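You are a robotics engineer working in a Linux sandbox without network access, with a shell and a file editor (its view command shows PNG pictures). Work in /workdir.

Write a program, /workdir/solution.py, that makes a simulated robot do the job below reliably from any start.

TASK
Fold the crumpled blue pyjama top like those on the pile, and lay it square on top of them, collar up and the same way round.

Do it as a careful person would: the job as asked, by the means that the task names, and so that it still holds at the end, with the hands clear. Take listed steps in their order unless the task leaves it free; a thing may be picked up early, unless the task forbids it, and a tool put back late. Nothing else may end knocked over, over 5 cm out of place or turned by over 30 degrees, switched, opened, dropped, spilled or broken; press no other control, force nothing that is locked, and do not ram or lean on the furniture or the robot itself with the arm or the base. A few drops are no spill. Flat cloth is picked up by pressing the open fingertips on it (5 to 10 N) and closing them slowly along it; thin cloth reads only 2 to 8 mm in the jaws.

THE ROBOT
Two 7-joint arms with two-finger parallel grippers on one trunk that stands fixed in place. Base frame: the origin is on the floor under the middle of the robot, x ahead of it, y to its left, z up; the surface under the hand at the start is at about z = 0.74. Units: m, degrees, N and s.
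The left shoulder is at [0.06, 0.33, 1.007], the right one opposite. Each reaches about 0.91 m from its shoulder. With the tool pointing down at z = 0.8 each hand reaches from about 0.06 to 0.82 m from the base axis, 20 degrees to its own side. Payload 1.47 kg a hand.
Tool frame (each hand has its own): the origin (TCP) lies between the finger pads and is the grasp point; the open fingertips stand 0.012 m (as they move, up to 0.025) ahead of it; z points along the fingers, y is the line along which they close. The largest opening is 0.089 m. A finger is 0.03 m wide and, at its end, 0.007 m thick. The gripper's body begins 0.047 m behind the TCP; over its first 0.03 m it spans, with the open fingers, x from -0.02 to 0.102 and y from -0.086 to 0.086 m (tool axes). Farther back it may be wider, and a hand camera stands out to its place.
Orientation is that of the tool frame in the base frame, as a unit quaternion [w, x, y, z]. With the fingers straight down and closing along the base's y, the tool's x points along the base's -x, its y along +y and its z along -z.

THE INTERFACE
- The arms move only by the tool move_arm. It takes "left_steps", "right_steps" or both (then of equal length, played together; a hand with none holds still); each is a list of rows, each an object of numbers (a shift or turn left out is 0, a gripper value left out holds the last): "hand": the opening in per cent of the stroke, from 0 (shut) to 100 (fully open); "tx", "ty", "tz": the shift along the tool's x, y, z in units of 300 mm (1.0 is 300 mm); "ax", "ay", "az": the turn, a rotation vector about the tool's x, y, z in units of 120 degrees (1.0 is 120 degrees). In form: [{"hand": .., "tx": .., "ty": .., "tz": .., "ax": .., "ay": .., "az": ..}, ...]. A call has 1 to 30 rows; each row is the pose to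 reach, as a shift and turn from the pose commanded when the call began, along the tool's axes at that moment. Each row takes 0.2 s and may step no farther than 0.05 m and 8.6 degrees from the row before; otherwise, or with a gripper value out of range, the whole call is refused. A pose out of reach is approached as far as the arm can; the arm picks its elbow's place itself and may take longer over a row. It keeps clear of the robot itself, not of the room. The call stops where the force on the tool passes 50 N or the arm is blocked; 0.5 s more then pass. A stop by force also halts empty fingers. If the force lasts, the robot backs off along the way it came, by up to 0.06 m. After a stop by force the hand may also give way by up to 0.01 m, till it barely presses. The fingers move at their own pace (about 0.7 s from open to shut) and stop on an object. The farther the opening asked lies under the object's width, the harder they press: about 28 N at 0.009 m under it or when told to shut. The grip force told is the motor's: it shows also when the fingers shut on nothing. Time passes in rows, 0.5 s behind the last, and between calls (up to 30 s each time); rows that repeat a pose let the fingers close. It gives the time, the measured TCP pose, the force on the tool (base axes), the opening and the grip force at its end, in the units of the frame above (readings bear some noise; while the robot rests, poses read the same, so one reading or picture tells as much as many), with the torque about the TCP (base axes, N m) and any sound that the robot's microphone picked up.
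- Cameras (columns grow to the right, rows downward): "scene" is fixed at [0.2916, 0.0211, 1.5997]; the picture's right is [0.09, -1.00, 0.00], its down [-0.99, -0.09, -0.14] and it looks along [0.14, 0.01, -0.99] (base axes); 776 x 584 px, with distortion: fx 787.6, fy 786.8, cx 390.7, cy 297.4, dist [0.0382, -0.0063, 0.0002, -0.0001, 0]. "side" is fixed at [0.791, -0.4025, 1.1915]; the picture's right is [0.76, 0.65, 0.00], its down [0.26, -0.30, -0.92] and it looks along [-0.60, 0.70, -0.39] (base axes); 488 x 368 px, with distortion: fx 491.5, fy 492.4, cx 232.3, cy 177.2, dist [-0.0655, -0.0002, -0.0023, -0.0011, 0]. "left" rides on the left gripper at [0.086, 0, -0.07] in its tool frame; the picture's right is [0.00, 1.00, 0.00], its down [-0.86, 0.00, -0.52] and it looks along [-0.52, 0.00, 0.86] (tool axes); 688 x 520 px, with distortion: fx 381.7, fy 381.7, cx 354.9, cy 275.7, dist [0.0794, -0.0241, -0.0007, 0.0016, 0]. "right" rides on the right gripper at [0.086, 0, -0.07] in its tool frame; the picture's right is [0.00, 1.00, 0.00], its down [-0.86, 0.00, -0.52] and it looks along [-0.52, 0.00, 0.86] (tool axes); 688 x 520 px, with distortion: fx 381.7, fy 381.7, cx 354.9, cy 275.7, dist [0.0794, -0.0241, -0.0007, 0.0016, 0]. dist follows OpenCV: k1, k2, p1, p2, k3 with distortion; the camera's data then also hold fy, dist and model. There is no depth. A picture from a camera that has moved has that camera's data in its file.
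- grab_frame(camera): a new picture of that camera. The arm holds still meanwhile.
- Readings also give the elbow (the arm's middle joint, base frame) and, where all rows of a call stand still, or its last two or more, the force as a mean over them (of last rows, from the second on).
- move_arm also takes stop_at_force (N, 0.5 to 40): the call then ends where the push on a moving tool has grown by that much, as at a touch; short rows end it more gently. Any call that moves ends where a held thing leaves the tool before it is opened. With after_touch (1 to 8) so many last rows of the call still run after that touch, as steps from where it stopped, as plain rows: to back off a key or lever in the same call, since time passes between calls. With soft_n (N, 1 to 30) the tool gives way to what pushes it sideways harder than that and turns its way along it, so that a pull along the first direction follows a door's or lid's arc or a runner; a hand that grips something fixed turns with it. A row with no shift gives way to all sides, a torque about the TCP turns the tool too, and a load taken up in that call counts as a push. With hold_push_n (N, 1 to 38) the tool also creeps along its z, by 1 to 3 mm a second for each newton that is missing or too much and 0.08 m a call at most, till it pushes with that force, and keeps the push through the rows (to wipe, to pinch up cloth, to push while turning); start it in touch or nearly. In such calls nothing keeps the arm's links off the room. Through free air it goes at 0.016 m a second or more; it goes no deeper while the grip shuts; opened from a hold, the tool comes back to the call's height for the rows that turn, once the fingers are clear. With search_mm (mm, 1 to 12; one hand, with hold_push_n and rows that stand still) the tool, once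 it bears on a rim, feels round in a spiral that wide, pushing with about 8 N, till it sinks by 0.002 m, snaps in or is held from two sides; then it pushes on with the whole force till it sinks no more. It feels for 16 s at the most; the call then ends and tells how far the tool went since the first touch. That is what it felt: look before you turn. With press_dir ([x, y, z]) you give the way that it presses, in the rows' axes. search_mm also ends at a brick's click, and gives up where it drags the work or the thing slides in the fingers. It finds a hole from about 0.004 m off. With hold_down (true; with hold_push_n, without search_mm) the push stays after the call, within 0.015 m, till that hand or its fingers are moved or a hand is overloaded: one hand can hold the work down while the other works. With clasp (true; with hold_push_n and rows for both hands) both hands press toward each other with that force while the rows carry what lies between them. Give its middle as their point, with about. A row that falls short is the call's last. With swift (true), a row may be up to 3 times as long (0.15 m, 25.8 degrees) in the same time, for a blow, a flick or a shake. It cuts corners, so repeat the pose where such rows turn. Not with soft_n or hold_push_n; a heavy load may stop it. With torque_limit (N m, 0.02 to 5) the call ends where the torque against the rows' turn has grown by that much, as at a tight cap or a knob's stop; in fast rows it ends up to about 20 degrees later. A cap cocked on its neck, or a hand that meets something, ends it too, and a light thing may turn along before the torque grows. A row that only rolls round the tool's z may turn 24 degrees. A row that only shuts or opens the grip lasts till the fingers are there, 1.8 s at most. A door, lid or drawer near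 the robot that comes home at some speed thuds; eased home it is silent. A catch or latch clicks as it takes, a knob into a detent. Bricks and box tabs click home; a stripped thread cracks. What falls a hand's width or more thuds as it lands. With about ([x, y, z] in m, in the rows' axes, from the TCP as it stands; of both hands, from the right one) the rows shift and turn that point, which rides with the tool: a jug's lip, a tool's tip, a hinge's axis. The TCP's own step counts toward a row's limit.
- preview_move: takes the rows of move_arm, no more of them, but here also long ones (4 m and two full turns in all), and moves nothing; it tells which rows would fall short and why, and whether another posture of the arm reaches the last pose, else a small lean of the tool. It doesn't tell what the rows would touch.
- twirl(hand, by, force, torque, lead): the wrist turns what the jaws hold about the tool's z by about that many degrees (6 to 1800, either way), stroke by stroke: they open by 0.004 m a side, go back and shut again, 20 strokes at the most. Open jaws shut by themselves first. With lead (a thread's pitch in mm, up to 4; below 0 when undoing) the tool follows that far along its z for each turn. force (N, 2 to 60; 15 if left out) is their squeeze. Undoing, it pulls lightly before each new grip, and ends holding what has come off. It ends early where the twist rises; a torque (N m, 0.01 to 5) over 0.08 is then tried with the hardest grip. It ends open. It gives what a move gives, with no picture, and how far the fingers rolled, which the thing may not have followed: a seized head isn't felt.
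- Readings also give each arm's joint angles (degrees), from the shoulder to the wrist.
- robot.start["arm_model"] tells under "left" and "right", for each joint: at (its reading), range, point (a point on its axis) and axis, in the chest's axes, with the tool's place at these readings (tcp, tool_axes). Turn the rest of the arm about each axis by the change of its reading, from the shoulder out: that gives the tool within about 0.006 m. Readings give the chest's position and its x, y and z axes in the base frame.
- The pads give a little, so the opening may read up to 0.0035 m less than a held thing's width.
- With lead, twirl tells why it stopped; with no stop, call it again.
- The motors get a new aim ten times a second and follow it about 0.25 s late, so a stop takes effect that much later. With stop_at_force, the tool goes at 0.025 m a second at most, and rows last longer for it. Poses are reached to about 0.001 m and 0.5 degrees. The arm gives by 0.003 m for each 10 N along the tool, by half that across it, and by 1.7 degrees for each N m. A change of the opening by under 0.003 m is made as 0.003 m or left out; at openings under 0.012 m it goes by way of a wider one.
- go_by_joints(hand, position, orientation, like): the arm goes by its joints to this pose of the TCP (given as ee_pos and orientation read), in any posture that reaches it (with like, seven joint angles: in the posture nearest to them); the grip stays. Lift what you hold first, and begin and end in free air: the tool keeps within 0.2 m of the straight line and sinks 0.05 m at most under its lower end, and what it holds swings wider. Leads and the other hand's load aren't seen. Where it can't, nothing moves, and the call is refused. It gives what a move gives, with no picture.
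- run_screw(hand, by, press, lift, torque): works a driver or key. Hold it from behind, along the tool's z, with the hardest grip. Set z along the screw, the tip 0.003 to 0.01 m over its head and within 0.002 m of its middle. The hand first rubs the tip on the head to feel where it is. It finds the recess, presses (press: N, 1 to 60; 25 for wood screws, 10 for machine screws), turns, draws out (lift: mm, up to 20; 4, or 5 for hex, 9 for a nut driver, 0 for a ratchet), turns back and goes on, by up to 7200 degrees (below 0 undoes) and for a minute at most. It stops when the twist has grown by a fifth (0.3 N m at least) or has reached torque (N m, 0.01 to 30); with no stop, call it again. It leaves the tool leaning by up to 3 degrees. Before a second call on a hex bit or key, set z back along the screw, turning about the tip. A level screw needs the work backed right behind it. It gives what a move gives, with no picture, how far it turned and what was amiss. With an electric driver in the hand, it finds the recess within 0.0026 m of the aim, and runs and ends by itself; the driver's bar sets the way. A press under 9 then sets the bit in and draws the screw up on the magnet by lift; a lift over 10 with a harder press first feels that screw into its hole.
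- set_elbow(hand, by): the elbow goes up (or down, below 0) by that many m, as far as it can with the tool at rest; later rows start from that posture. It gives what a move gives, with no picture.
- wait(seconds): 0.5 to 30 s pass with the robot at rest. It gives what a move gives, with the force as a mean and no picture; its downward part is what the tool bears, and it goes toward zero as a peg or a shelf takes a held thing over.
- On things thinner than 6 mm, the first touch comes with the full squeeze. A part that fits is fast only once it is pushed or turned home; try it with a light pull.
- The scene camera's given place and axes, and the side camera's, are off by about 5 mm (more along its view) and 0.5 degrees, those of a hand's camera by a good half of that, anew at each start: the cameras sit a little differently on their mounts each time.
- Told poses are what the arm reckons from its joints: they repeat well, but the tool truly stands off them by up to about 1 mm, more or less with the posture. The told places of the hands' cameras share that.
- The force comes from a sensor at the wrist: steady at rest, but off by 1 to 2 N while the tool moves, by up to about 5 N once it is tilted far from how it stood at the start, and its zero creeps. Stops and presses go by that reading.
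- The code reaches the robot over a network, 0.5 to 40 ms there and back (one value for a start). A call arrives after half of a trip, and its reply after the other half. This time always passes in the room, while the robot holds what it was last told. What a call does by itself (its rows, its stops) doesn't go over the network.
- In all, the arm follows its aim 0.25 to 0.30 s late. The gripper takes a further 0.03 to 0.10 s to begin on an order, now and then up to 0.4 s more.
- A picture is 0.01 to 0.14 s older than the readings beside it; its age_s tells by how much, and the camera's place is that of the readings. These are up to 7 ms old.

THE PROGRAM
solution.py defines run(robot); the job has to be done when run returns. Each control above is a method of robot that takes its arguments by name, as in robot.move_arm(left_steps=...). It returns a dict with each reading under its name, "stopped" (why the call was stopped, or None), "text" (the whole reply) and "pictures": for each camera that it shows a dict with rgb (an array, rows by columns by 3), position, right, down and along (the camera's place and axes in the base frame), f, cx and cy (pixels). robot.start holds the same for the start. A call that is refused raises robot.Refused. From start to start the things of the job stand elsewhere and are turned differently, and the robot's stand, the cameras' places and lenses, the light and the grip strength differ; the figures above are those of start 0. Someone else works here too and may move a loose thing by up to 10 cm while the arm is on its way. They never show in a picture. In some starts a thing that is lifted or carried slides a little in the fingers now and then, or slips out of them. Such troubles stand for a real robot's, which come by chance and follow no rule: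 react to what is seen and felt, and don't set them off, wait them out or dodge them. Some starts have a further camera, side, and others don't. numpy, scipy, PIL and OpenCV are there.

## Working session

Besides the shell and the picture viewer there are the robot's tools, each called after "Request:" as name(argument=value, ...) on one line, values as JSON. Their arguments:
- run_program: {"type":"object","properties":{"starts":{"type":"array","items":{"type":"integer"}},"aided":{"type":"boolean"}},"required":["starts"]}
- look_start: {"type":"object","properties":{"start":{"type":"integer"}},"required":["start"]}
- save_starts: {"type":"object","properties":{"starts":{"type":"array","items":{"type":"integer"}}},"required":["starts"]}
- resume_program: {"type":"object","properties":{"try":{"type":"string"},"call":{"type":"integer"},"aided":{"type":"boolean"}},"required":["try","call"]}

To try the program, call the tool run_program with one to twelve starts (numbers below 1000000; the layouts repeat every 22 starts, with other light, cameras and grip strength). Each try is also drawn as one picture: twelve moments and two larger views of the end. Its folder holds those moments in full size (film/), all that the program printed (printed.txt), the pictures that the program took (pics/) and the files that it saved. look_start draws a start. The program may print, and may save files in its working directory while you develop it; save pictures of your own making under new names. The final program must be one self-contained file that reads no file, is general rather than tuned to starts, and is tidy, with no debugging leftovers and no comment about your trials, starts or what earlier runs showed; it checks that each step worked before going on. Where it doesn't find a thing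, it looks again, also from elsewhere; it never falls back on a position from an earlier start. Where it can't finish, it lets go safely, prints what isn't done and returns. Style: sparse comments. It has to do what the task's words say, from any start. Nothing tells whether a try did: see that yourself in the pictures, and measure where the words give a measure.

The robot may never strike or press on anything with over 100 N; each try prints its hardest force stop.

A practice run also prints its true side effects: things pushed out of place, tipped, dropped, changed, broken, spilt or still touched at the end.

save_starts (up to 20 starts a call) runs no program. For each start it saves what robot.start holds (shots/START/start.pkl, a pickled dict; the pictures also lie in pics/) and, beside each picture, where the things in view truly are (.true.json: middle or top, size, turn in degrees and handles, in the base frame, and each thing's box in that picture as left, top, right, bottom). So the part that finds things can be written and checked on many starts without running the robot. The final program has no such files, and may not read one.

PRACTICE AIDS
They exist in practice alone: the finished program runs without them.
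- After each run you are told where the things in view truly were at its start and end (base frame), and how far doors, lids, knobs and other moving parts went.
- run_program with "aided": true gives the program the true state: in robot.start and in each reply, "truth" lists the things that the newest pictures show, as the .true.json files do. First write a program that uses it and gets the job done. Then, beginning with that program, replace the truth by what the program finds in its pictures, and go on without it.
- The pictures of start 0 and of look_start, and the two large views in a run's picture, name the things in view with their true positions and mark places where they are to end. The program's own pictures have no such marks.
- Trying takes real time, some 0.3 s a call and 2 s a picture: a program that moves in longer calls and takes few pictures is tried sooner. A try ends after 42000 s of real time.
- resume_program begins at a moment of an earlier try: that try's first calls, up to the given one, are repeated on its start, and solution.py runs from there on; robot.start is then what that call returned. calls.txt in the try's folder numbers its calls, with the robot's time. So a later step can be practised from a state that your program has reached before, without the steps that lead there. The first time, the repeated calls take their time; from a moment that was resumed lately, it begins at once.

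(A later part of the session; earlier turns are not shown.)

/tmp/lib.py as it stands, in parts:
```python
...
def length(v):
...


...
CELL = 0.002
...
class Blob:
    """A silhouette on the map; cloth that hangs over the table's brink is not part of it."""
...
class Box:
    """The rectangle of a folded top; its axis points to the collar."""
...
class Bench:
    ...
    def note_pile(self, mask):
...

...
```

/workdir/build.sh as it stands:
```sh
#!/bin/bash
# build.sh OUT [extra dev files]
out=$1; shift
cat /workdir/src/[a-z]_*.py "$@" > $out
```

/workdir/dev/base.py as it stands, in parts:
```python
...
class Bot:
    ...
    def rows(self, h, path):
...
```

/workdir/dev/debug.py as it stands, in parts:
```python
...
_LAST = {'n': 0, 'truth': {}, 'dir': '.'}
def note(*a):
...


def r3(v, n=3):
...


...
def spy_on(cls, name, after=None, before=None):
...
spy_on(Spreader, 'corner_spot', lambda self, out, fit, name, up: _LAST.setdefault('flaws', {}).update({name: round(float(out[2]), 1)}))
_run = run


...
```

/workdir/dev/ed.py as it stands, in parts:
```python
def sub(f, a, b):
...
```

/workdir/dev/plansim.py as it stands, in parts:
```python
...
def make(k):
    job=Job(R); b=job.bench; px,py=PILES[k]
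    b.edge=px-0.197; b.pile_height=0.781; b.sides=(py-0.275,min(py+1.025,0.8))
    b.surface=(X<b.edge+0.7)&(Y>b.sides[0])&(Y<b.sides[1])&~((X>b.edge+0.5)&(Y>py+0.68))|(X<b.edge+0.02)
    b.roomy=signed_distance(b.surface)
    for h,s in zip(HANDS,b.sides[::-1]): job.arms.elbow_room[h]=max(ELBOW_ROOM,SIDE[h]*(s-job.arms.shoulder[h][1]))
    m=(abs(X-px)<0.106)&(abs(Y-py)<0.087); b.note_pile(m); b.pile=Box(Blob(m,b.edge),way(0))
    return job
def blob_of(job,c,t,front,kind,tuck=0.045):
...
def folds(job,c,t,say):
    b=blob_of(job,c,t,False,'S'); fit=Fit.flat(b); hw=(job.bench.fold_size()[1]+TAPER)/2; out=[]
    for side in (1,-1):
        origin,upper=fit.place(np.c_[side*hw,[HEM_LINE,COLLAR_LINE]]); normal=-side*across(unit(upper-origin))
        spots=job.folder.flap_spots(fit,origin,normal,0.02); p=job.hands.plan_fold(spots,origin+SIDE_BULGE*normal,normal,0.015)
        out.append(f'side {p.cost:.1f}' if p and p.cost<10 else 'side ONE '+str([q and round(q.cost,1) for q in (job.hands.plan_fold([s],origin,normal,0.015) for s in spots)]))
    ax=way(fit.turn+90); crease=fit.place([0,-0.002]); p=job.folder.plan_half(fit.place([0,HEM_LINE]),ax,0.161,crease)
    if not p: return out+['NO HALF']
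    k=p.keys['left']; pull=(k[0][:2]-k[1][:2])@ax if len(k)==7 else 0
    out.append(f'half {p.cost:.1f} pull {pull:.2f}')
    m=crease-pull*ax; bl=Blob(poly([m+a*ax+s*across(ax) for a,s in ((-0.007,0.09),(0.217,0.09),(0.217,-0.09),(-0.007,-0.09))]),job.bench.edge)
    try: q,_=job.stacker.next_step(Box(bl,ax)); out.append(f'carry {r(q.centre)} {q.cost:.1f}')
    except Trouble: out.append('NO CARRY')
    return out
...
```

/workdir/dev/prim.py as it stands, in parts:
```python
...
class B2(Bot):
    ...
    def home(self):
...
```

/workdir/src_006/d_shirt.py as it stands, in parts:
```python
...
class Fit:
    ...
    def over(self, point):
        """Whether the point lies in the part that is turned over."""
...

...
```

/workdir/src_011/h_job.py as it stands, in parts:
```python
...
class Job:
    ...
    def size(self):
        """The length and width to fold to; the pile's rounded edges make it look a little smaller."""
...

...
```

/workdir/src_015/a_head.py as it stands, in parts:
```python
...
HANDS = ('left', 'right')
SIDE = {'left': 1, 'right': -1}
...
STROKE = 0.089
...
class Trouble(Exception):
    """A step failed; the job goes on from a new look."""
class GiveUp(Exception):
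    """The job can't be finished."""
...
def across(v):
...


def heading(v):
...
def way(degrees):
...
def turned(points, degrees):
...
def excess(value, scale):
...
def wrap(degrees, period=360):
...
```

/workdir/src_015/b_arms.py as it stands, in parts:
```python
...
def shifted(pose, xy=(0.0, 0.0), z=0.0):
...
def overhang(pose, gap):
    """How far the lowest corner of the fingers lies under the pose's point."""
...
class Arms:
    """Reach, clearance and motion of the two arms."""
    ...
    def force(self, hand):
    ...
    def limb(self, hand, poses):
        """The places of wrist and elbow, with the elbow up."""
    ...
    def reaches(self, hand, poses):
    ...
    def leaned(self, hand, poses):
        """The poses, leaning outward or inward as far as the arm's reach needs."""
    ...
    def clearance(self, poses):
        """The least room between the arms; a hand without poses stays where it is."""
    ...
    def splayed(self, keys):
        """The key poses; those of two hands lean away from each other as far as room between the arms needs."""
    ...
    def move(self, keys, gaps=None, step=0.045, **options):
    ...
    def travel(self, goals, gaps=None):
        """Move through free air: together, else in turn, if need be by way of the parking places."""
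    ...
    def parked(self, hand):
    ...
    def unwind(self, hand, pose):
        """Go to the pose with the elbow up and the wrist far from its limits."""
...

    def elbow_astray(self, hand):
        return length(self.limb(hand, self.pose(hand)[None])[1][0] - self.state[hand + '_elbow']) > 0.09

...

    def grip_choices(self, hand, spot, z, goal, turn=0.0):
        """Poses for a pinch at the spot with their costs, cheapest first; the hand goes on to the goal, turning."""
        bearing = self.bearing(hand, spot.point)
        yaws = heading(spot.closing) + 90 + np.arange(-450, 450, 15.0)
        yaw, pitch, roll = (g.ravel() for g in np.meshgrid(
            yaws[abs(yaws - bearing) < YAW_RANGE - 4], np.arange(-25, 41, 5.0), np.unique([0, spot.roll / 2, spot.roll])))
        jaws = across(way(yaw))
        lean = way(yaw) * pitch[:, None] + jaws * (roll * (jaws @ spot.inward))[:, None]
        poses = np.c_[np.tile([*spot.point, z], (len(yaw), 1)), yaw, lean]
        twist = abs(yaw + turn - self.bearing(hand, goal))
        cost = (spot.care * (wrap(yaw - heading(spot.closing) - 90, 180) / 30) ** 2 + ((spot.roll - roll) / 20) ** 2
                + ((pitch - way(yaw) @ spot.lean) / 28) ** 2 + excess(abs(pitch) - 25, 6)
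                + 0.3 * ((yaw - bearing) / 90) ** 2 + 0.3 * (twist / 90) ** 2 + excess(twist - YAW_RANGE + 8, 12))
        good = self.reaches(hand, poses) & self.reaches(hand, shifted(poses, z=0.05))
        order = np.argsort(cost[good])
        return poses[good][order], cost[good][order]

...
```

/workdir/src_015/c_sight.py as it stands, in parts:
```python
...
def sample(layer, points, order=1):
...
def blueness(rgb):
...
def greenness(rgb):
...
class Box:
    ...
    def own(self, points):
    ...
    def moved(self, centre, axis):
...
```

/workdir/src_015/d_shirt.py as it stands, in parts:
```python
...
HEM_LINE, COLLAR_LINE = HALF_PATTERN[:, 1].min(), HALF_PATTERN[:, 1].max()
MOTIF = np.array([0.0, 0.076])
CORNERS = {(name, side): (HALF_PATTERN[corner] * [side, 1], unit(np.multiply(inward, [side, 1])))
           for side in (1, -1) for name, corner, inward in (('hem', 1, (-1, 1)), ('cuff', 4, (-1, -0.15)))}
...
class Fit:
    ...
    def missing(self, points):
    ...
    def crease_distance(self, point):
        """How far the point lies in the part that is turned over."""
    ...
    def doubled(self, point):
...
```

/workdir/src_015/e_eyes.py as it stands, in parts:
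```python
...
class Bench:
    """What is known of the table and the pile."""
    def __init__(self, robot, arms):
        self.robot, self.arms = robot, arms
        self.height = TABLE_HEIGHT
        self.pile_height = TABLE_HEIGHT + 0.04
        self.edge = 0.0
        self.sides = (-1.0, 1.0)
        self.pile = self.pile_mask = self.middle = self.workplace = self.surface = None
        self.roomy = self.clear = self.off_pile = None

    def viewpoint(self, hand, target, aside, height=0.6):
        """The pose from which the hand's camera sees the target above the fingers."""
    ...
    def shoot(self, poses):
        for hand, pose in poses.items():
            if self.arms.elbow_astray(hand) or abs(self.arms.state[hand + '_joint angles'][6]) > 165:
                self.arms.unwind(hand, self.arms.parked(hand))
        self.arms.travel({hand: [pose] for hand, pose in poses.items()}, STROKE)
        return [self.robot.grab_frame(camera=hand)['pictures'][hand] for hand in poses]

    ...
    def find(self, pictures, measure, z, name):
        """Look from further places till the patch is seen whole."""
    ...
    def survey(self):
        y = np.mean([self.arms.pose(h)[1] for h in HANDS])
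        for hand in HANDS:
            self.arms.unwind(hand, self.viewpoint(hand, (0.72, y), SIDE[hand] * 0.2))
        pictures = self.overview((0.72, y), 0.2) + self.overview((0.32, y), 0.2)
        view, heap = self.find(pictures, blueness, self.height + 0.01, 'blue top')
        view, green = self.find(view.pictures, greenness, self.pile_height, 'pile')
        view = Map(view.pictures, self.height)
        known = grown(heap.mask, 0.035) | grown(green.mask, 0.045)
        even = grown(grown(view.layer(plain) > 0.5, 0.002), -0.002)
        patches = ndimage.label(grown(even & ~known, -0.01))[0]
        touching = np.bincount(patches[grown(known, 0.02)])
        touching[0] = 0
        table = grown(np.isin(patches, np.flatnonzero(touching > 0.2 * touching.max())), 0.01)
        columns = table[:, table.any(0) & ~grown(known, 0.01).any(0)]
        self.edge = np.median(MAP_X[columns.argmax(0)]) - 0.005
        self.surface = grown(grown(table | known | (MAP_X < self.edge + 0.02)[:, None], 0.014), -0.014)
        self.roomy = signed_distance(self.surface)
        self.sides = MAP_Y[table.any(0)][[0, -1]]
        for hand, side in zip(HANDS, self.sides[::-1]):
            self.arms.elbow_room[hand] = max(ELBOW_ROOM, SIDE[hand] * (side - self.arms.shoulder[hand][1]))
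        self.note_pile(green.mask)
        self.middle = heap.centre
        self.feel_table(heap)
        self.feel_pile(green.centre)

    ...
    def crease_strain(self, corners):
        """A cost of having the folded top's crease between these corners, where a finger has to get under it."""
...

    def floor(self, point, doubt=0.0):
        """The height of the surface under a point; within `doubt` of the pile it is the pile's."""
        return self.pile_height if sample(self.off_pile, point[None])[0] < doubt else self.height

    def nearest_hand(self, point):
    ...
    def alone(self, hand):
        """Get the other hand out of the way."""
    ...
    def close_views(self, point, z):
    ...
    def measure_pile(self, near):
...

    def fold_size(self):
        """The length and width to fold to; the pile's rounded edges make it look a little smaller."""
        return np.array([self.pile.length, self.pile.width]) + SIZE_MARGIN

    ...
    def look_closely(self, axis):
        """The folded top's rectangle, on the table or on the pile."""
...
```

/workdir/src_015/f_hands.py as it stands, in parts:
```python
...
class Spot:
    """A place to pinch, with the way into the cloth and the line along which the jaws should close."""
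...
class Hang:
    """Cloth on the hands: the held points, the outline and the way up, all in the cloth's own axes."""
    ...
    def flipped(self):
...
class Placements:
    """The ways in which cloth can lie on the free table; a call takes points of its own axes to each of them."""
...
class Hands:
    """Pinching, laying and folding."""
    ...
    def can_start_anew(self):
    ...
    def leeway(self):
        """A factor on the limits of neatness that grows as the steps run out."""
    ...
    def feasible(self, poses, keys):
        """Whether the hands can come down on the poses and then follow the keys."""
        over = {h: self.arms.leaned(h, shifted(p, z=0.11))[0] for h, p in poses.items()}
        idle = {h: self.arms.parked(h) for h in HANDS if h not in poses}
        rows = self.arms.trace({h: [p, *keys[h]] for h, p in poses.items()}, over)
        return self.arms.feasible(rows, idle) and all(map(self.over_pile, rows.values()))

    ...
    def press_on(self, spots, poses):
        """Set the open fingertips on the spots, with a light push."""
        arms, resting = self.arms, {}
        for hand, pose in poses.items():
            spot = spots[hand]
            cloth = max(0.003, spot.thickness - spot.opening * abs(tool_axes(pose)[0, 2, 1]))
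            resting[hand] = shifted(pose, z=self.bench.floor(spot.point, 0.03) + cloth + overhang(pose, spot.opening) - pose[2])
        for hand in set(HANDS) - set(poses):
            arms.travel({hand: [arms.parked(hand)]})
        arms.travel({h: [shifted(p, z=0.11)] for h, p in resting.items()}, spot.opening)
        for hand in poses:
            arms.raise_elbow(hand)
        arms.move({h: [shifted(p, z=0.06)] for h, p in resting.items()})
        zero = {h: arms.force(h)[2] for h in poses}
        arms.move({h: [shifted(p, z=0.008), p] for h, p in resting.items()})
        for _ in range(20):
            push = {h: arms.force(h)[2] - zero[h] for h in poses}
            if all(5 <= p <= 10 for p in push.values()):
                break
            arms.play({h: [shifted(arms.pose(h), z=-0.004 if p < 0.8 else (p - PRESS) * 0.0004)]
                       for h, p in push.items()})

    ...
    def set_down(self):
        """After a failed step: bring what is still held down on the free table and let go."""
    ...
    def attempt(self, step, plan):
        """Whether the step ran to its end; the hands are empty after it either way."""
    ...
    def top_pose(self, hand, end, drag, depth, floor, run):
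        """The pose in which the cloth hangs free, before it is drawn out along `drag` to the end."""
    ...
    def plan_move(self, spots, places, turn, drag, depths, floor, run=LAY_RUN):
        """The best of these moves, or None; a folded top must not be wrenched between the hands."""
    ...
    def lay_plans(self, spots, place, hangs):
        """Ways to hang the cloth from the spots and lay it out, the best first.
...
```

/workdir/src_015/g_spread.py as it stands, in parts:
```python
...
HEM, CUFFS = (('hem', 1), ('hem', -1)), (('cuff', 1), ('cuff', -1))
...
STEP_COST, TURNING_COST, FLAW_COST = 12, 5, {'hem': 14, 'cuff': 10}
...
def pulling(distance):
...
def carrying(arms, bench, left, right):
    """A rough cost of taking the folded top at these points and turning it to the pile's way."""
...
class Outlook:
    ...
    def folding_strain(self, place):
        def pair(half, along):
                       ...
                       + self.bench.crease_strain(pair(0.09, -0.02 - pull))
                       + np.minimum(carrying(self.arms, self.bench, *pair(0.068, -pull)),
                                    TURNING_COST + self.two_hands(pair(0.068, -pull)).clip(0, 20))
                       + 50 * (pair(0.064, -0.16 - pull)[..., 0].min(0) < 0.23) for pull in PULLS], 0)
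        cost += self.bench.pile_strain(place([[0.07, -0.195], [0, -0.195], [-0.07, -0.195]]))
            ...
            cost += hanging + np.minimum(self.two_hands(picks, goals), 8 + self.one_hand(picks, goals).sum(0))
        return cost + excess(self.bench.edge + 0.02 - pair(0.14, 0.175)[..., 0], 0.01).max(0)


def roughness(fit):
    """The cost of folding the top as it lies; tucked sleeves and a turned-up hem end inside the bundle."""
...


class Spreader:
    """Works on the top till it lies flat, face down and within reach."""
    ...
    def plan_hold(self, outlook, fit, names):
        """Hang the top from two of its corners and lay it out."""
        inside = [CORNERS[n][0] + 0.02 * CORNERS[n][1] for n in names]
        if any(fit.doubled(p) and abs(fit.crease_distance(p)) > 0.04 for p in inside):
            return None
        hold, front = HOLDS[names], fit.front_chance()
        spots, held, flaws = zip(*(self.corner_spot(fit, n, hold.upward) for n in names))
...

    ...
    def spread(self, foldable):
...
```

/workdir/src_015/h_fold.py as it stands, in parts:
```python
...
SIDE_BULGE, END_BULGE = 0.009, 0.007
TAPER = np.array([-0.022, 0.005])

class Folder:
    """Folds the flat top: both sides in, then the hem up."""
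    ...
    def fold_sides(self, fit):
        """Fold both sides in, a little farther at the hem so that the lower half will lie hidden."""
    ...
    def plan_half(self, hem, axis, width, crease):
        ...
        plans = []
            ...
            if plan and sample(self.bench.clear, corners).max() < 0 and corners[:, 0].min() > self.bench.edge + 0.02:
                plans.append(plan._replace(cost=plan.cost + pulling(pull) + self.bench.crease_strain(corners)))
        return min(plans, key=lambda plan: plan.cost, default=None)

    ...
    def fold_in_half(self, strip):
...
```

```bash
cd /workdir; grep -h -B6 "each other" runs/015_start4/log.txt runs/015_start20/log.txt | grep -v "^FIT\|truth\|PICS\|FOUND\|BOX\|STRIP" | sed 's/F\[[^]]*\] //g' | cut -c1-200
cat > /tmp/t_tr.py <<'E'
import sys; sys.path.insert(0,'/workdir/dev')
from plansim import *
import re,glob
job=make(4); a=job.arms; b=job.bench
class A(Arms):
    def pose(s,h): return s.at[h]
    def play(s,rows,gaps=None):
        s.n+=len(next(iter(rows.values())))
        for h,r in rows.items(): s.at[h]=r[-1]
a.__class__=A
bad=0;tot=0;ns=[]
for f in sorted(glob.glob('/workdir/runs/01[1-9]*/log.txt')):
    for l in open(f):
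        if l.startswith('ACT') and '->' in l:
            P={('left' if h=='L' else 'right'):np.array([float(x),float(y),0.745+0.11,float(w),float(u),float(v)]) for h,x,y,w,u,v in re.findall(r'([LR])\((\S+?),(\S+) (\S+) (\S+),(\S+?)\)',l.split('->')[0])}
            if len(P)<2: continue
            m=np.mean([p[:2] for p in P.values()],0)
            for dy in (0,0.2,-0.2):
                a.at={h:a.leaned(h,b.viewpoint(h,(0.6,m[1]+dy),SIDE[h]*0.135))[0] for h in HANDS}; a.n=0; tot+=1
                try: a.travel({h:[p] for h,p in P.items()}); ns.append(a.n)
                except Trouble: bad+=1; print(f[14:26],dy,l[:90],round(a.clearance({h:a.leaned(h,p) for h,p in P.items()}),3),round(a.clearance({h:p for h,p in P.items()}),3))
print(bad,tot,np.mean(ns),max(ns))
E
python /tmp/t_tr.py
```

```text
ACT cost 9.3  L(0.566,-0.171 -5 30,-2) R(0.685,-0.149 -35 -12,9) -> L(0.517,0.122 -5 31,18) R(0.645,0.136 -35 -6,24)  on 100 keys 7 r7087
SET DOWN <run_path>.Trouble: the arms are in each other's way
--
ACT cost 3.7  L(0.558,0.241 -1 -20,0) R(0.447,0.243 -1 25,-1) -> L(0.551,-0.140 -1 -24,-22) R(0.439,-0.138 -1 24,-15)  on -91 keys 6 r3995
SET DOWN <run_path>.Trouble: the arms are in each other's way
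015_start20/ 0 ACT cost 3.7  L(0.558,0.241 -1 -20,0) R(0.447,0.243 -1 25,-1) -> L(0.551,-0.140 -1 -24,-22 0.002 0.002
015_start20/ 0.2 ACT cost 3.7  L(0.558,0.241 -1 -20,0) R(0.447,0.243 -1 25,-1) -> L(0.551,-0.140 -1 -24,-22 0.002 0.002
015_start20/ -0.2 ACT cost 3.7  L(0.558,0.241 -1 -20,0) R(0.447,0.243 -1 25,-1) -> L(0.551,-0.140 -1 -24,-22 0.002 0.002
015_start4/l 0 ACT cost 9.3  L(0.566,-0.171 -5 30,-2) R(0.685,-0.149 -35 -12,9) -> L(0.517,0.122 -5 31,18 -0.001 -0.008
015_start4/l 0.2 ACT cost 9.3  L(0.566,-0.171 -5 30,-2) R(0.685,-0.149 -35 -12,9) -> L(0.517,0.122 -5 31,18 -0.001 -0.008
015_start4/l -0.2 ACT cost 9.3  L(0.566,-0.171 -5 30,-2) R(0.685,-0.149 -35 -12,9) -> L(0.517,0.122 -5 31,18 -0.001 -0.008
6 423 12.405275779376499 38
```

```bash
cd /workdir; cat dev/ed.py; python - <<'E'
import sys; sys.path.insert(0,'/workdir/dev')
from ed import *
B='/workdir/src/b_arms.py'; F='/workdir/src/f_hands.py'; G='/workdir/src/g_spread.py'; H='/workdir/src/h_fold.py'; Ey='/workdir/src/e_eyes.py'
s=open(B).read()
a=s.index("    def elbow_astray(self, hand):"); b=s.index("    def grip_choices(")
s=s[:a]+'''    def wound_up(self, hand):
        """Whether the elbow has strayed far from the upright plane, or the upper arm is rolled over."""
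        elbow = self.limb(hand, self.pose(hand)[None])[1][0]
        return abs(self.state[hand + '_joint angles'][2]) > 60 or length(elbow - self.state[hand + '_elbow']) > 0.15

    def straighten(self, hand):
        """Give the shoulder's joints room to either side; the hand ends where it is."""
        pose = self.pose(hand)
        if self.wound_up(hand):
            self.unwind(hand, self.parked(hand))
            self.travel({hand: [pose]})
        if abs(self.state[hand + '_joint angles'][2]) > 22:
            self.unwind(hand, pose)

'''+s[b:]
open(B,'w').write(s)
s=open(Ey).read()
s=s.replace("if self.arms.elbow_astray(hand) or abs","if self.arms.wound_up(hand) or abs")
open(Ey,'w').write(s)
s=open(F).read()
old=s[s.index("        for hand in set(HANDS) - set(poses):\n            arms.travel({hand: [arms.parked(hand)]})"):s.index("        zero = {h: arms.force(h)[2] for h in poses}")]
new='''        for hand in HANDS:
            if hand in poses:
                arms.straighten(hand)
            else:
                arms.travel({hand: [arms.parked(hand)]})
        arms.travel(arms.splayed({h: shifted(p, z=0.11) for h, p in resting.items()}), spot.opening)
        for hand in poses:
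            arms.straighten(hand)
        arms.move({h: [shifted(p, z=0.06)] for h, p in resting.items()})
'''
s=s.replace(old,new)
s=s.replace("        over = {h: self.arms.leaned(h, shifted(p, z=0.11))[0] for h, p in poses.items()}\n","        over = {h: self.arms.leaned(h, shifted(p, z=0.11))[0] for h, p in poses.items()}\n")
open(F,'w').write(s)
E
./build.sh /tmp/lib.py; sed -i 's/try: a.travel({h:\[p\] for h,p in P.items()})/try: a.travel(a.splayed(P))/' /tmp/t_tr.py; python /tmp/t_tr.py
```

```text
def sub(f, a, b):
    s=open('/workdir/src/'+f).read(); assert s.count(a)==1,(f,a,s.count(a)); open('/workdir/src/'+f,'w').write(s.replace(a,b))
def between(f, a, b, new):
    s=open('/workdir/src/'+f).read(); i=s.index(a); j=s.index(b,i) if b else len(s); open('/workdir/src/'+f,'w').write(s[:i]+new+s[j:])
0 423 12.33806146572104 39
```

```bash
cd /workdir; cat > src/i_stack.py <<'E'

# ---------------------------------------------------------------- stacking

CREASE_GRIP, CORNER_INSET = 0.017, 0.022
UNROLLING = 0.012
LANDING_RUNS = (0.06, 0.03)
FINGER_HALF_WIDTH = 0.018


class Stacker:
    """Carries the folded top by both ends of its crease and lays it on the pile, front up.

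    A pile that only one arm reaches is slid nearer for this, and back afterwards.
    """

    def __init__(self, arms, bench, hands):
        self.arms, self.bench, self.hands = arms, bench, hands
        self.aim, self.home = np.zeros(3), None

    def on_pile(self, point):
        return self.bench.floor(point, 0.03) > self.bench.height

    def crease_spots(self, bundle):
        """Spots at the ends of the crease, the one to the left of the axis first."""
        inset, roll = (0.012, 0) if self.on_pile(bundle.centre) else (0.006, 24)
        return [Spot(bundle.place(inset - bundle.length / 2, side * (bundle.width / 2 - CORNER_INSET)), bundle.axis,
                     bundle.axis, care=2, thickness=0.012, opening=0.05, roll=roll) for side in (1, -1)]

    def destination(self, size, aim, run):
        """The top's middle, the places of both hands, the way they draw, and their poses where the top hangs."""
        pile = self.bench.pile
        centre, axis = pile.place(*aim[:2]), turned(pile.axis, aim[2])
        crease = centre + (CREASE_GRIP - (size[0] + UNROLLING) / 2) * axis
        places = {h: crease + SIDE[h] * (size[1] / 2 - CORNER_INSET) * across(axis) for h in HANDS}
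        tops = {h: self.hands.top_pose(h, np.r_[place, 0, heading(axis) + 90 * SIDE[h], 0, 0], -axis,
                                       size[0] - 0.03, self.bench.pile_height, run) for h, place in places.items()}
        return centre, places, -axis, tops

    def needed_shift(self):
        """How far the pile has to go to its left for both hands to reach over it."""
        bench = self.bench

        def reached(shift, run):
            tops = self.destination(bench.fold_size() - [UNROLLING, 0], [0, shift, 0], run)[3]
            return all(self.arms.reaches(h, top)[0] for h, top in tops.items())

        if reached(0, min(LANDING_RUNS)):
            return 0.0
        step = 0.02 * np.sign(bench.pile.own(bench.workplace)[1])
        for shift in step * np.arange(1, 25):
            if reached(shift, max(LANDING_RUNS)):
                return shift + step
        raise GiveUp('the pile is out of reach')

    def slide(self, centre, shift, lean):
        """Push the pile to its left with both open fingertips, low at its side."""
        arms, bench, hand = self.arms, self.bench, self.bench.nearest_hand(self.home.centre)
        onward = np.sign(shift) * across(self.home.axis)

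        def at(distance, height=0.0):
            point = centre + (distance - bench.fold_size()[1] / 2 - FINGER_HALF_WIDTH) * onward
            pose = arms.leaned(hand, np.r_[point, bench.height + 0.005 + height, heading(-onward), lean * onward])[0]
            return shifted(pose, z=overhang(pose, STROKE))

        bench.alone(hand)
        arms.travel({hand: [at(-0.04, 0.16)]}, STROKE)
        arms.straighten(hand)
        arms.move({hand: [at(-0.04, 0.03), at(-0.035)]})
        arms.move({hand: [at(0), at(abs(shift))]}, step=0.014)
        arms.move({hand: [at(abs(shift) - 0.035), at(abs(shift) - 0.045, 0.16)]})

    def fetch_pile(self):
        bench = self.bench
        for _ in range(3):
            self.home = self.home or bench.pile
            self.slide(bench.pile.centre, bench.pile_shift, 0)
            bench.measure_pile(bench.pile.place(0, bench.pile_shift))
            bench.pile_shift = self.needed_shift()
            if not bench.pile_shift:
                return
        raise GiveUp('the pile does not slide')

    def return_pile(self):
        """Slide a fetched pile back to where it stood, with what lies on it."""
        if self.home is None:
            return
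        centre = self.bench.pile.centre
        for _ in range(3):
            self.slide(centre, -self.home.own(centre)[1], 15)
            centre = self.bench.stack_middle(self.home.centre)
            if abs(self.home.own(centre)[1]) < 0.02:
                return
        raise GiveUp('it does not slide')

    def plan_carry(self, bundle, face):
        """The step that lays the top down the pile's way; `face` is 1 if its front is up now, else -1."""
        spots = dict(zip(HANDS[::face], self.crease_spots(bundle)))
        for run in LANDING_RUNS:
            centre, places, drag, tops = self.destination((bundle.length, bundle.width),
                                                          self.aim + [0, self.bench.pile_shift, 0], run)
            turn = wrap(heading(places['left'] - places['right']) - heading(spots['left'].point - spots['right'].point))
            for hand, top in tops.items():
                spots[hand].lean = turned(0.7 * (top[4:] @ across(drag)) * across(drag), -turn)
            plan = self.hands.plan_move(spots, places, turn, drag, dict.fromkeys(HANDS, bundle.length - 0.03),
                                        self.bench.pile_height, run)
            if plan:
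                return plan._replace(centre=centre)
        return None

    def plan_turn(self, bundle, face):
        """A step that lays the top on the free table so that it can be carried from there."""
        bench, half = self.bench, np.array([bundle.length, bundle.width]) / 2
        held = np.array([[CREASE_GRIP - half[0], side * (half[1] - CORNER_INSET)] for side in (1, -1)])
        hang = Hang(held, half * [[1, 1], [1, -1], [-1, -1], [-1, 1]], way(180))
        place, found = Placements(bench), []
        for new_face in (1, -1):
            laid = hang if new_face == face else hang.flipped()
            corners = place(laid.shape)
            later = (carrying(self.arms, bench, *place(laid.held)[::face]) + bench.crease_strain(corners[2:])
                     + bench.lane_strain(corners) + (new_face < 0))
            for plan in itertools.islice(self.hands.lay_plans(self.crease_spots(bundle), place, [(laid, later)]), 6):
                onward = self.plan_carry(bundle.moved(plan.centre, -plan.onward), new_face)
                found.append(plan._replace(cost=plan.cost + (onward.cost if onward else 100) + TURNING_COST))
                if onward:
                    break
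        return min(found, key=lambda plan: plan.cost, default=None)

    def next_step(self, bundle):
        face = 1 if bundle.blob.motif is not None else -1
        plans = [None if self.bench.pile_shift else self.plan_carry(bundle, face)]
        if not plans[0] or plans[0].cost > 2 * TURNING_COST:
            plans.append(self.plan_turn(bundle, face))
        if not any(plans):
            raise Trouble('the folded top is out of reach')
        return min(filter(None, plans), key=lambda plan: plan.cost)

    def shape_fault(self, bundle):
        """How far the bundle is from a neat one of the pile's size; the limit is 1."""
        return max(abs([bundle.length, bundle.width] - self.bench.fold_size()).max() / 0.021,
                   bundle.spill / 0.012, (1 - bundle.fill) / 0.13)

    def place_fault(self, top):
        """How far the top is from lying square on the pile, front up and collar to collar; the limit is 1."""
        if top.blob.motif is None:
            return np.inf
        pile, half = self.bench.pile, self.bench.fold_size() / 2
        motif = top.own(top.blob.motif) - [top.length / 2 - COLLAR_LINE + MOTIF[1], 0]
        return max((abs(pile.own(top.blob.outline)) - half).max() / 0.012,
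                   (half - abs(pile.own(top.corners()))).max() / 0.018,
                   abs(wrap(heading(top.axis) - heading(pile.axis))) / 6, abs(motif).max() / 0.028)

    def stack(self, bundle):
        bench, hands, self.aim = self.bench, self.hands, np.zeros(3)
        bench.measure_pile(bench.pile.centre)
        bench.pile_shift = self.needed_shift()
        for tries in range(7):
            if self.shape_fault(bundle) > 1.8 and hands.can_start_anew():
                break
            if bench.pile_shift and bench.lane_strain(bundle.corners()) < 3:
                self.fetch_pile()
            plan = self.next_step(bundle)
            laid = hands.attempt(hands.carry, plan)
            bundle = bench.look_closely(-plan.onward if laid else bundle.axis)
            if laid and length(plan.centre - bench.pile.centre) < 0.03:
                if max(self.shape_fault(bundle), self.place_fault(bundle)) < max(hands.leeway(), 1 + 0.05 * tries):
                    return
                off = np.r_[bench.pile.own(bundle.centre), wrap(heading(bundle.axis) - heading(bench.pile.axis))]
                self.aim -= 0.5 * np.clip(off, [-0.02, -0.015, -6], [0.02, 0.015, 6])
        raise Trouble('the top does not lie neatly on the pile')

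E
cat > src/j_job.py <<'E'

# ---------------------------------------------------------------- the job

class Job:
    def __init__(self, robot):
        self.arms = Arms(robot)
        self.bench = Bench(robot, self.arms)
        self.hands = Hands(self.arms, self.bench)
        self.spreader = Spreader(self.arms, self.bench, self.hands)
        self.folder = Folder(self.bench, self.hands)
        self.stacker = Stacker(self.arms, self.bench, self.hands)

    def fold_and_stack(self):
        for _ in range(8):
            try:
                if self.bench.pile_shift is None:
                    self.bench.survey()
                    self.bench.pile_shift = self.stacker.needed_shift()
                flat = self.spreader.spread(self.folder.foldable)
                return self.stacker.stack(self.folder.fold_in_half(self.folder.fold_sides(flat)))
            except Trouble as trouble:
                reason = trouble
                self.hands.set_down()
            if not self.hands.can_start_anew():
                break
        raise GiveUp(reason)


def run(robot):
    job = Job(robot)
    for part, undone in ((job.fold_and_stack, 'The top is not folded and stacked:'),
                         (job.stacker.return_pile, 'The pile is not back in its place:')):
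        try:
            part()
        except (GiveUp, Trouble, robot.Refused) as reason:
            job.hands.set_down()
            print(undone, reason)
E
python - <<'E'
import sys; sys.path.insert(0,'/workdir/dev')
from ed import *
sub('e_eyes.py',"        self.pile = self.pile_mask = self.middle","        self.pile = self.pile_mask = self.pile_shift = self.middle")
sub('e_eyes.py','''    def floor(self, point, doubt=0.0):''','''    def lane_strain(self, corners):
        """A cost of having the folded top where the pile has yet to be slid."""
        passing = [sample(self.off_pile, corners - s * across(self.pile.axis)) for s in np.linspace(0, self.pile_shift, 5)]
        return excess(0.06 - np.min(passing, (0, 1)), 0.012) * bool(self.pile_shift)

    def floor(self, point, doubt=0.0):''')
sub('e_eyes.py','''    def fold_size(self):''','''    def stack_middle(self, near):
        """The middle of the pile, bare or with the top on it."""
        def cloth(rgb):
            return np.maximum(blueness(rgb), greenness(rgb))
        return self.find(self.close_views(near, self.pile_height), cloth, self.pile_height + 0.01, 'pile')[1].centre

    def fold_size(self):''')
sub('g_spread.py','''                       + np.minimum(carrying(self.arms, self.bench, *pair(0.068, -pull)),
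''','''                       + np.minimum(carrying(self.arms, self.bench, *pair(0.068, -pull))
                                    + self.bench.lane_strain(np.vstack([pair(0.09, -pull), pair(0.09, 0.21 - pull)])),
''')
sub('g_spread.py','''        return cost + excess(self.bench.edge + 0.02 - pair(0.14, 0.175)[..., 0], 0.01).max(0)''',
'''        collar_end = np.vstack([pair(0.16, 0.175), pair(0.05, COLLAR_LINE)])
        return cost + excess(self.bench.edge + 0.005 - collar_end[..., 0].min(0), 0.007)''')
sub('g_spread.py','''        inside = [CORNERS[n][0] + 0.02 * CORNERS[n][1] for n in names]
        if any(fit.doubled(p) and abs(fit.crease_distance(p)) > 0.04 for p in inside):
            return None
''','''        inside = [CORNERS[n][0] + 0.02 * CORNERS[n][1] for n in names]
        if any(fit.doubled(p) and abs(fit.crease_distance(p)) > 0.04 for p in inside) or (names != CUFFS and hem_doubled(fit)):
            return None
''')
sub('g_spread.py','''def roughness(fit):''','''def hem_doubled(fit):
    """Whether the whole hem is turned up; it opens only when it hangs free."""
    hem = np.array([[x, HEM_LINE] for x in (-0.13, 0, 0.13)])
    return fit.missing(hem).min() > 0.035 or all(fit.crease_distance(p) > 0.02 and fit.doubled(p) for p in hem)


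def roughness(fit):''')
sub('h_fold.py',"TAPER = np.array([-0.022, 0.005])","TAPER = np.array([-0.03, -0.011])")
sub('h_fold.py','''                plans.append(plan._replace(cost=plan.cost + pulling(pull) + self.bench.crease_strain(corners)))''',
'''                in_lane = min(self.bench.lane_strain(np.vstack([corners, corners + 0.21 * axis])), TURNING_COST)
                plans.append(plan._replace(cost=plan.cost + pulling(pull) + self.bench.crease_strain(corners) + in_lane))''')
E
grep -n "check_strip" -A7 src/h_fold.py | head -12
```

```text
74:    def check_strip(self, strip):
75-        sides = [strip.blob.edge(strip.place(0.1), s * across(strip.axis), 0.14)[0] for s in (1, -1)]
76-        misfit = max(abs(length(sides[0] - sides[1]) + 0.004 - self.bench.fold_size()[1]) / 0.021, strip.spill / 0.024,
77-                     abs(strip.length - COLLAR_LINE + HEM_LINE) / 0.05, (1 - strip.fill) / 0.13)
78-        if misfit > self.hands.leeway() and self.hands.can_start_anew():
79-            raise Trouble('the sides are not folded to the width of the pile')
80-
81-    def fold_in_half(self, strip):
--
83:            self.check_strip(strip)
84-            upper = max(self.bench.fold_size()[0], strip.length / 2 + 0.012) - END_BULGE
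85-            (left, _), (right, _) = (strip.blob.edge(strip.place(0.04 - strip.length / 2), s * across(strip.axis), 0.05)
```

```bash
cd /workdir; python - <<'E'
import sys; sys.path.insert(0,'/workdir/dev')
from ed import *
sub('h_fold.py',"length(sides[0] - sides[1]) + 0.004 - self.bench.fold_size()[1]) / 0.021","length(sides[0] - sides[1]) + 0.007 - self.bench.fold_size()[1]) / 0.02")
sub('h_fold.py',"abs(strip.length - COLLAR_LINE + HEM_LINE) / 0.05","abs(strip.length - COLLAR_LINE + HEM_LINE) / 0.06")
s=open('dev/plansim.py').read()
s=s.replace("b.pile=Box(Blob(m,b.edge),way(0))\n","b.pile=Box(Blob(m,b.edge),way(0)); b.pile_shift=job.stacker.needed_shift()\n")
s=s.replace("    try: q,_=job.stacker.next_step(Box(bl,ax)); out.append(f'carry {r(q.centre)} {q.cost:.1f}')",
"    bx=Box(bl,ax); B=job.bench\n    if B.pile_shift and B.lane_strain(bx.corners())<3:\n        out.append(f'fetch {B.pile_shift:.2f}'); B.note_pile(np.roll(B.pile_mask,round(B.pile_shift/CELL),1)); B.pile=Box(Blob(B.pile_mask,B.edge),way(0)); B.pile_shift=job.stacker.needed_shift()\n    try: q=job.stacker.next_step(bx); out.append(f'carry {r(q.centre)} {q.cost:.1f}')")
open('dev/plansim.py','w').write(s)
s=open('dev/debug.py').read()
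s=s.replace("_run = run\n","spy_on(Stacker, 'slide', lambda self, out, c, s, lean: note('SLID', r3(c), r3(s)))\nspy_on(Stacker, 'needed_shift', lambda self, out: note('SHIFT', r3(out)))\nspy_on(Stacker, 'return_pile', lambda self, out: note('RETURNED', _LAST['truth'].get('folded green pyjama top'), _LAST['truth'].get('folded yellow pyjama top')))\n_run = run\n")
open('dev/debug.py','w').write(s)
E
./build.sh /tmp/lib.py; tail -12 dev/plansim.py; (timeout 550 python dev/plansim.py 9,21,20,15,16 > /tmp/p1.txt 2>&1 &) ; timeout 550 python dev/plansim.py 2,4,12,3,7,1 > /tmp/p2.txt 2>&1; sleep 20; cat /tmp/p1.txt /tmp/p2.txt | cut -c1-260
```

```text
        WHY.clear(); p=inner(self,spots,places,turn,drag,depths,*a)
        if WHY or p: print('     try',{h[0]:(r(s.point),r(places[h])) for h,s in spots.items()},f'turn {turn:.0f} drag {heading(drag):.0f}',p and round(float(p.cost),1),dict(WHY))
        return p
    Hands.plan_move=pm; Hands.feasible=fe
    ph=Spreader.plan_hold
    def hold(self,o,fit,names):
        p=ph(self,o,fit,names); print('  hold',names,p and round(float(p.cost),1)); return p
    Spreader.plan_hold=hold
if __name__=='__main__':
    if os.environ.get('WHY'): explain()
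    for k in map(int,sys.argv[1].split(',')):
        for front in (0,1): run(k,front,float(sys.argv[2]) if len(sys.argv)>2 else 0,int(sys.argv[3]) if len(sys.argv)>3 else 0)
L9 f0 C[0.66, -0.08]@10 -57-> Hfu[0.63, -0.18]@-150 -58-> Sdn[0.58, -0.11]@-80 | side 0.7 side 2.2 half 7.2 pull 0.18 carry [0.57, -0.02] 14.9
L9 f1 C[0.66, -0.08]@10 -57-> Hdn[0.63, -0.18]@-150 | side 1.0 side ONE [np.float64(0.1), np.float64(1.2)] half 13.8 pull 0.00 carry [0.56, -0.02] 10.3
L21 f0 C[0.62, -0.04]@10 -45-> Hdn[0.6, -0.14]@10 | side ONE [np.float64(0.0), np.float64(0.0)] side 0.8 half 7.6 pull 0.00 carry [0.49, -0.04] 13.1
L21 f1 C[0.62, -0.04]@10 -45-> Hfu[0.6, -0.14]@10 -53-> Sdn[0.57, 0.03]@100 | side 1.0 side 0.8 half 7.4 pull 0.00 fetch 0.28 carry [0.55, -0.34] 5.8
L20 f0 C[0.6, -0.02]@20 -34-> Hdn[0.51, -0.0]@-30 | side 0.2 side 2.2 half 1.9 pull 0.00 fetch 0.10 carry [0.39, 0.02] 10.8
L20 f1 C[0.6, -0.02]@20 -34-> Hfu[0.51, -0.0]@-30 -42-> Sdn[0.56, -0.06]@-110 | side 0.7 side 1.4 half 11.1 pull 0.06 fetch 0.10 carry [0.45, -0.42] 4.6
L15 f0 C[0.62, 0.0]@-0 -45-> Hdn[0.6, -0.12]@10 | side ONE [np.float64(0.0), np.float64(0.0)] side 0.7 half 6.0 pull 0.00 carry [0.48, -0.04] 13.0
L15 f1 C[0.62, 0.0]@-0 -45-> Hfu[0.6, -0.12]@10 -53-> Sdn[0.57, 0.05]@100 | side 0.9 side 0.8 half 8.4 pull 0.00 fetch 0.08 carry [0.55, -0.34] 4.2
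L16 f0 C[0.64, 0.0]@-0 -57-> Hfu[0.62, 0.16]@160 -60-> Sdn[0.58, 0.11]@80 | side 2.2 side 0.7 half 3.9 pull 0.06 fetch 0.08 carry [0.6, -0.29] 5.0
L16 f1 C[0.64, 0.0]@-0 -57-> Hdn[0.62, 0.16]@160 | side ONE [np.float64(0.0), np.float64(0.8)] side 1.1 half 10.5 pull 0.00 fetch 0.08 carry [0.6, -0.29] 3.4
L2 f0 C[0.59, 0.04]@-10 -37-> Hdn[0.56, 0.12]@-20 | side 0.4 side ONE [np.float64(0.0), np.float64(0.0)] half 1.8 pull 0.00 carry [0.44, 0.04] 11.2
L2 f1 C[0.59, 0.04]@-10 -37-> Hfu[0.56, 0.12]@-20 -43-> Sdn[0.55, -0.02]@-110 | side 0.6 side 1.0 half 10.6 pull 0.00 carry [0.5, -0.37] 4.0
L4 f0 C[0.62, 0.04]@-0 -46-> Hdn[0.6, 0.12]@-10 | side 0.7 side ONE [np.float64(0.0), np.float64(0.0)] half 2.5 pull 0.00 carry [0.49, 0.04] 12.2
L4 f1 C[0.62, 0.04]@-0 -46-> Hfu[0.6, 0.12]@-10 -56-> Sdn[0.56, 0.01]@-90 | side 0.7 side 1.3 half 5.7 pull 0.00 carry [0.55, -0.32] 4.4
L12 f0 C[0.73, 0.28]@-0 -120-> Hfu[0.69, 0.24]@150 -105-> Sdn[0.63, 0.19]@90 | side 4.7 side 0.8 half 9.2 pull 0.06 carry [0.7, -0.12] 3.9
L12 f1 C[0.73, 0.28]@-0 -120-> Hdn[0.69, 0.24]@150 -109-> Sfu[0.66, 0.23]@80 -108-> Sdn[0.61, 0.22]@90 -88-> Sdn[0.66, 0.2]@90 | side 7.5 side 0.8 half 9.7 pull 0.06 carry [0.7, -0.12] 5.8
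L3 f0 C[0.58, 0.02]@-20 -32-> Hdn[0.48, 0.02]@30 | side 0.8 side 0.2 half 2.5 pull 0.00 carry [0.34, -0.04] 12.1
L3 f1 C[0.58, 0.02]@-20 -32-> Hfu[0.48, 0.02]@30 -40-> Sdn[0.54, 0.04]@120 | side 1.5 side 0.5 half 7.6 pull 0.00 carry [0.4, -0.37] 3.7
L7 f0 C[0.64, 0.14]@-0 -57-> Hfu[0.63, 0.18]@150 -59-> Sdn[0.58, 0.17]@80 | side 1.8 side 0.6 half 3.5 pull 0.00 carry [0.6, -0.22] 5.0
L7 f1 C[0.64, 0.14]@-0 -57-> Hdn[0.63, 0.18]@150 | side ONE [np.float64(0.1), np.float64(1.2)] side 1.0 half 7.6 pull 0.00 carry [0.6, -0.22] 2.6
L1 f0 C[0.59, 0.28]@-0 -54-> Hfu[0.57, 0.26]@160 -58-> Sdn[0.55, 0.29]@80 | side 0.6 side 0.4 half 5.6 pull 0.12 carry [0.48, 0.2] 16.0
L1 f1 C[0.59, 0.28]@-0 -54-> Hdn[0.57, 0.26]@160 | side ONE [np.float64(0.1), np.float64(0.1)] side 1.3 half 4.0 pull 0.00 carry [0.55, -0.07] 2.3
```

```bash
cd /workdir; wc -l src/*; cat build.sh; ls runs | tail -20; ls dev
```

```text
   69 src/a_head.py
  296 src/b_arms.py
  227 src/c_sight.py
  135 src/d_shirt.py
  202 src/e_eyes.py
  374 src/f_hands.py
  243 src/g_spread.py
   96 src/h_fold.py
  170 src/i_stack.py
   37 src/j_job.py
 1849 total
#!/bin/bash
# build.sh OUT [extra dev files]
out=$1; shift
cat /workdir/src/[a-z]_*.py "$@" > $out
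008_start30
008_start31
008_start36
009_start22
010_start29
011_start0
011_start1
011_start12
011_start3
011_start4
011_start9
012_start0
013_start0
014_start0
015_start15
015_start16
015_start2
015_start20
015_start21
015_start4
ab.py
base.py
brief.py
crop.py
data.py
debug.py
e1.py
e2.py
ed.py
elbows.py
ids.py
ids0.py
kin.py
lg.sh
looks.py
maps.py
mock.py
ms.py
plansim.py
prim.py
r1.py
r2.py
r3.py
rs.py
runmock.py
sheet.py
show.py
stages.py
t_crease.py
t_feas.py
t_fit.py
t_fit2.py
t_half.py
t_lay.py
t_motif.py
t_place.py
t_q.py
t_seg.py
t_stack.py
tools.py
tr.py
v1.py
x1.py
x2.py
x3.py
```

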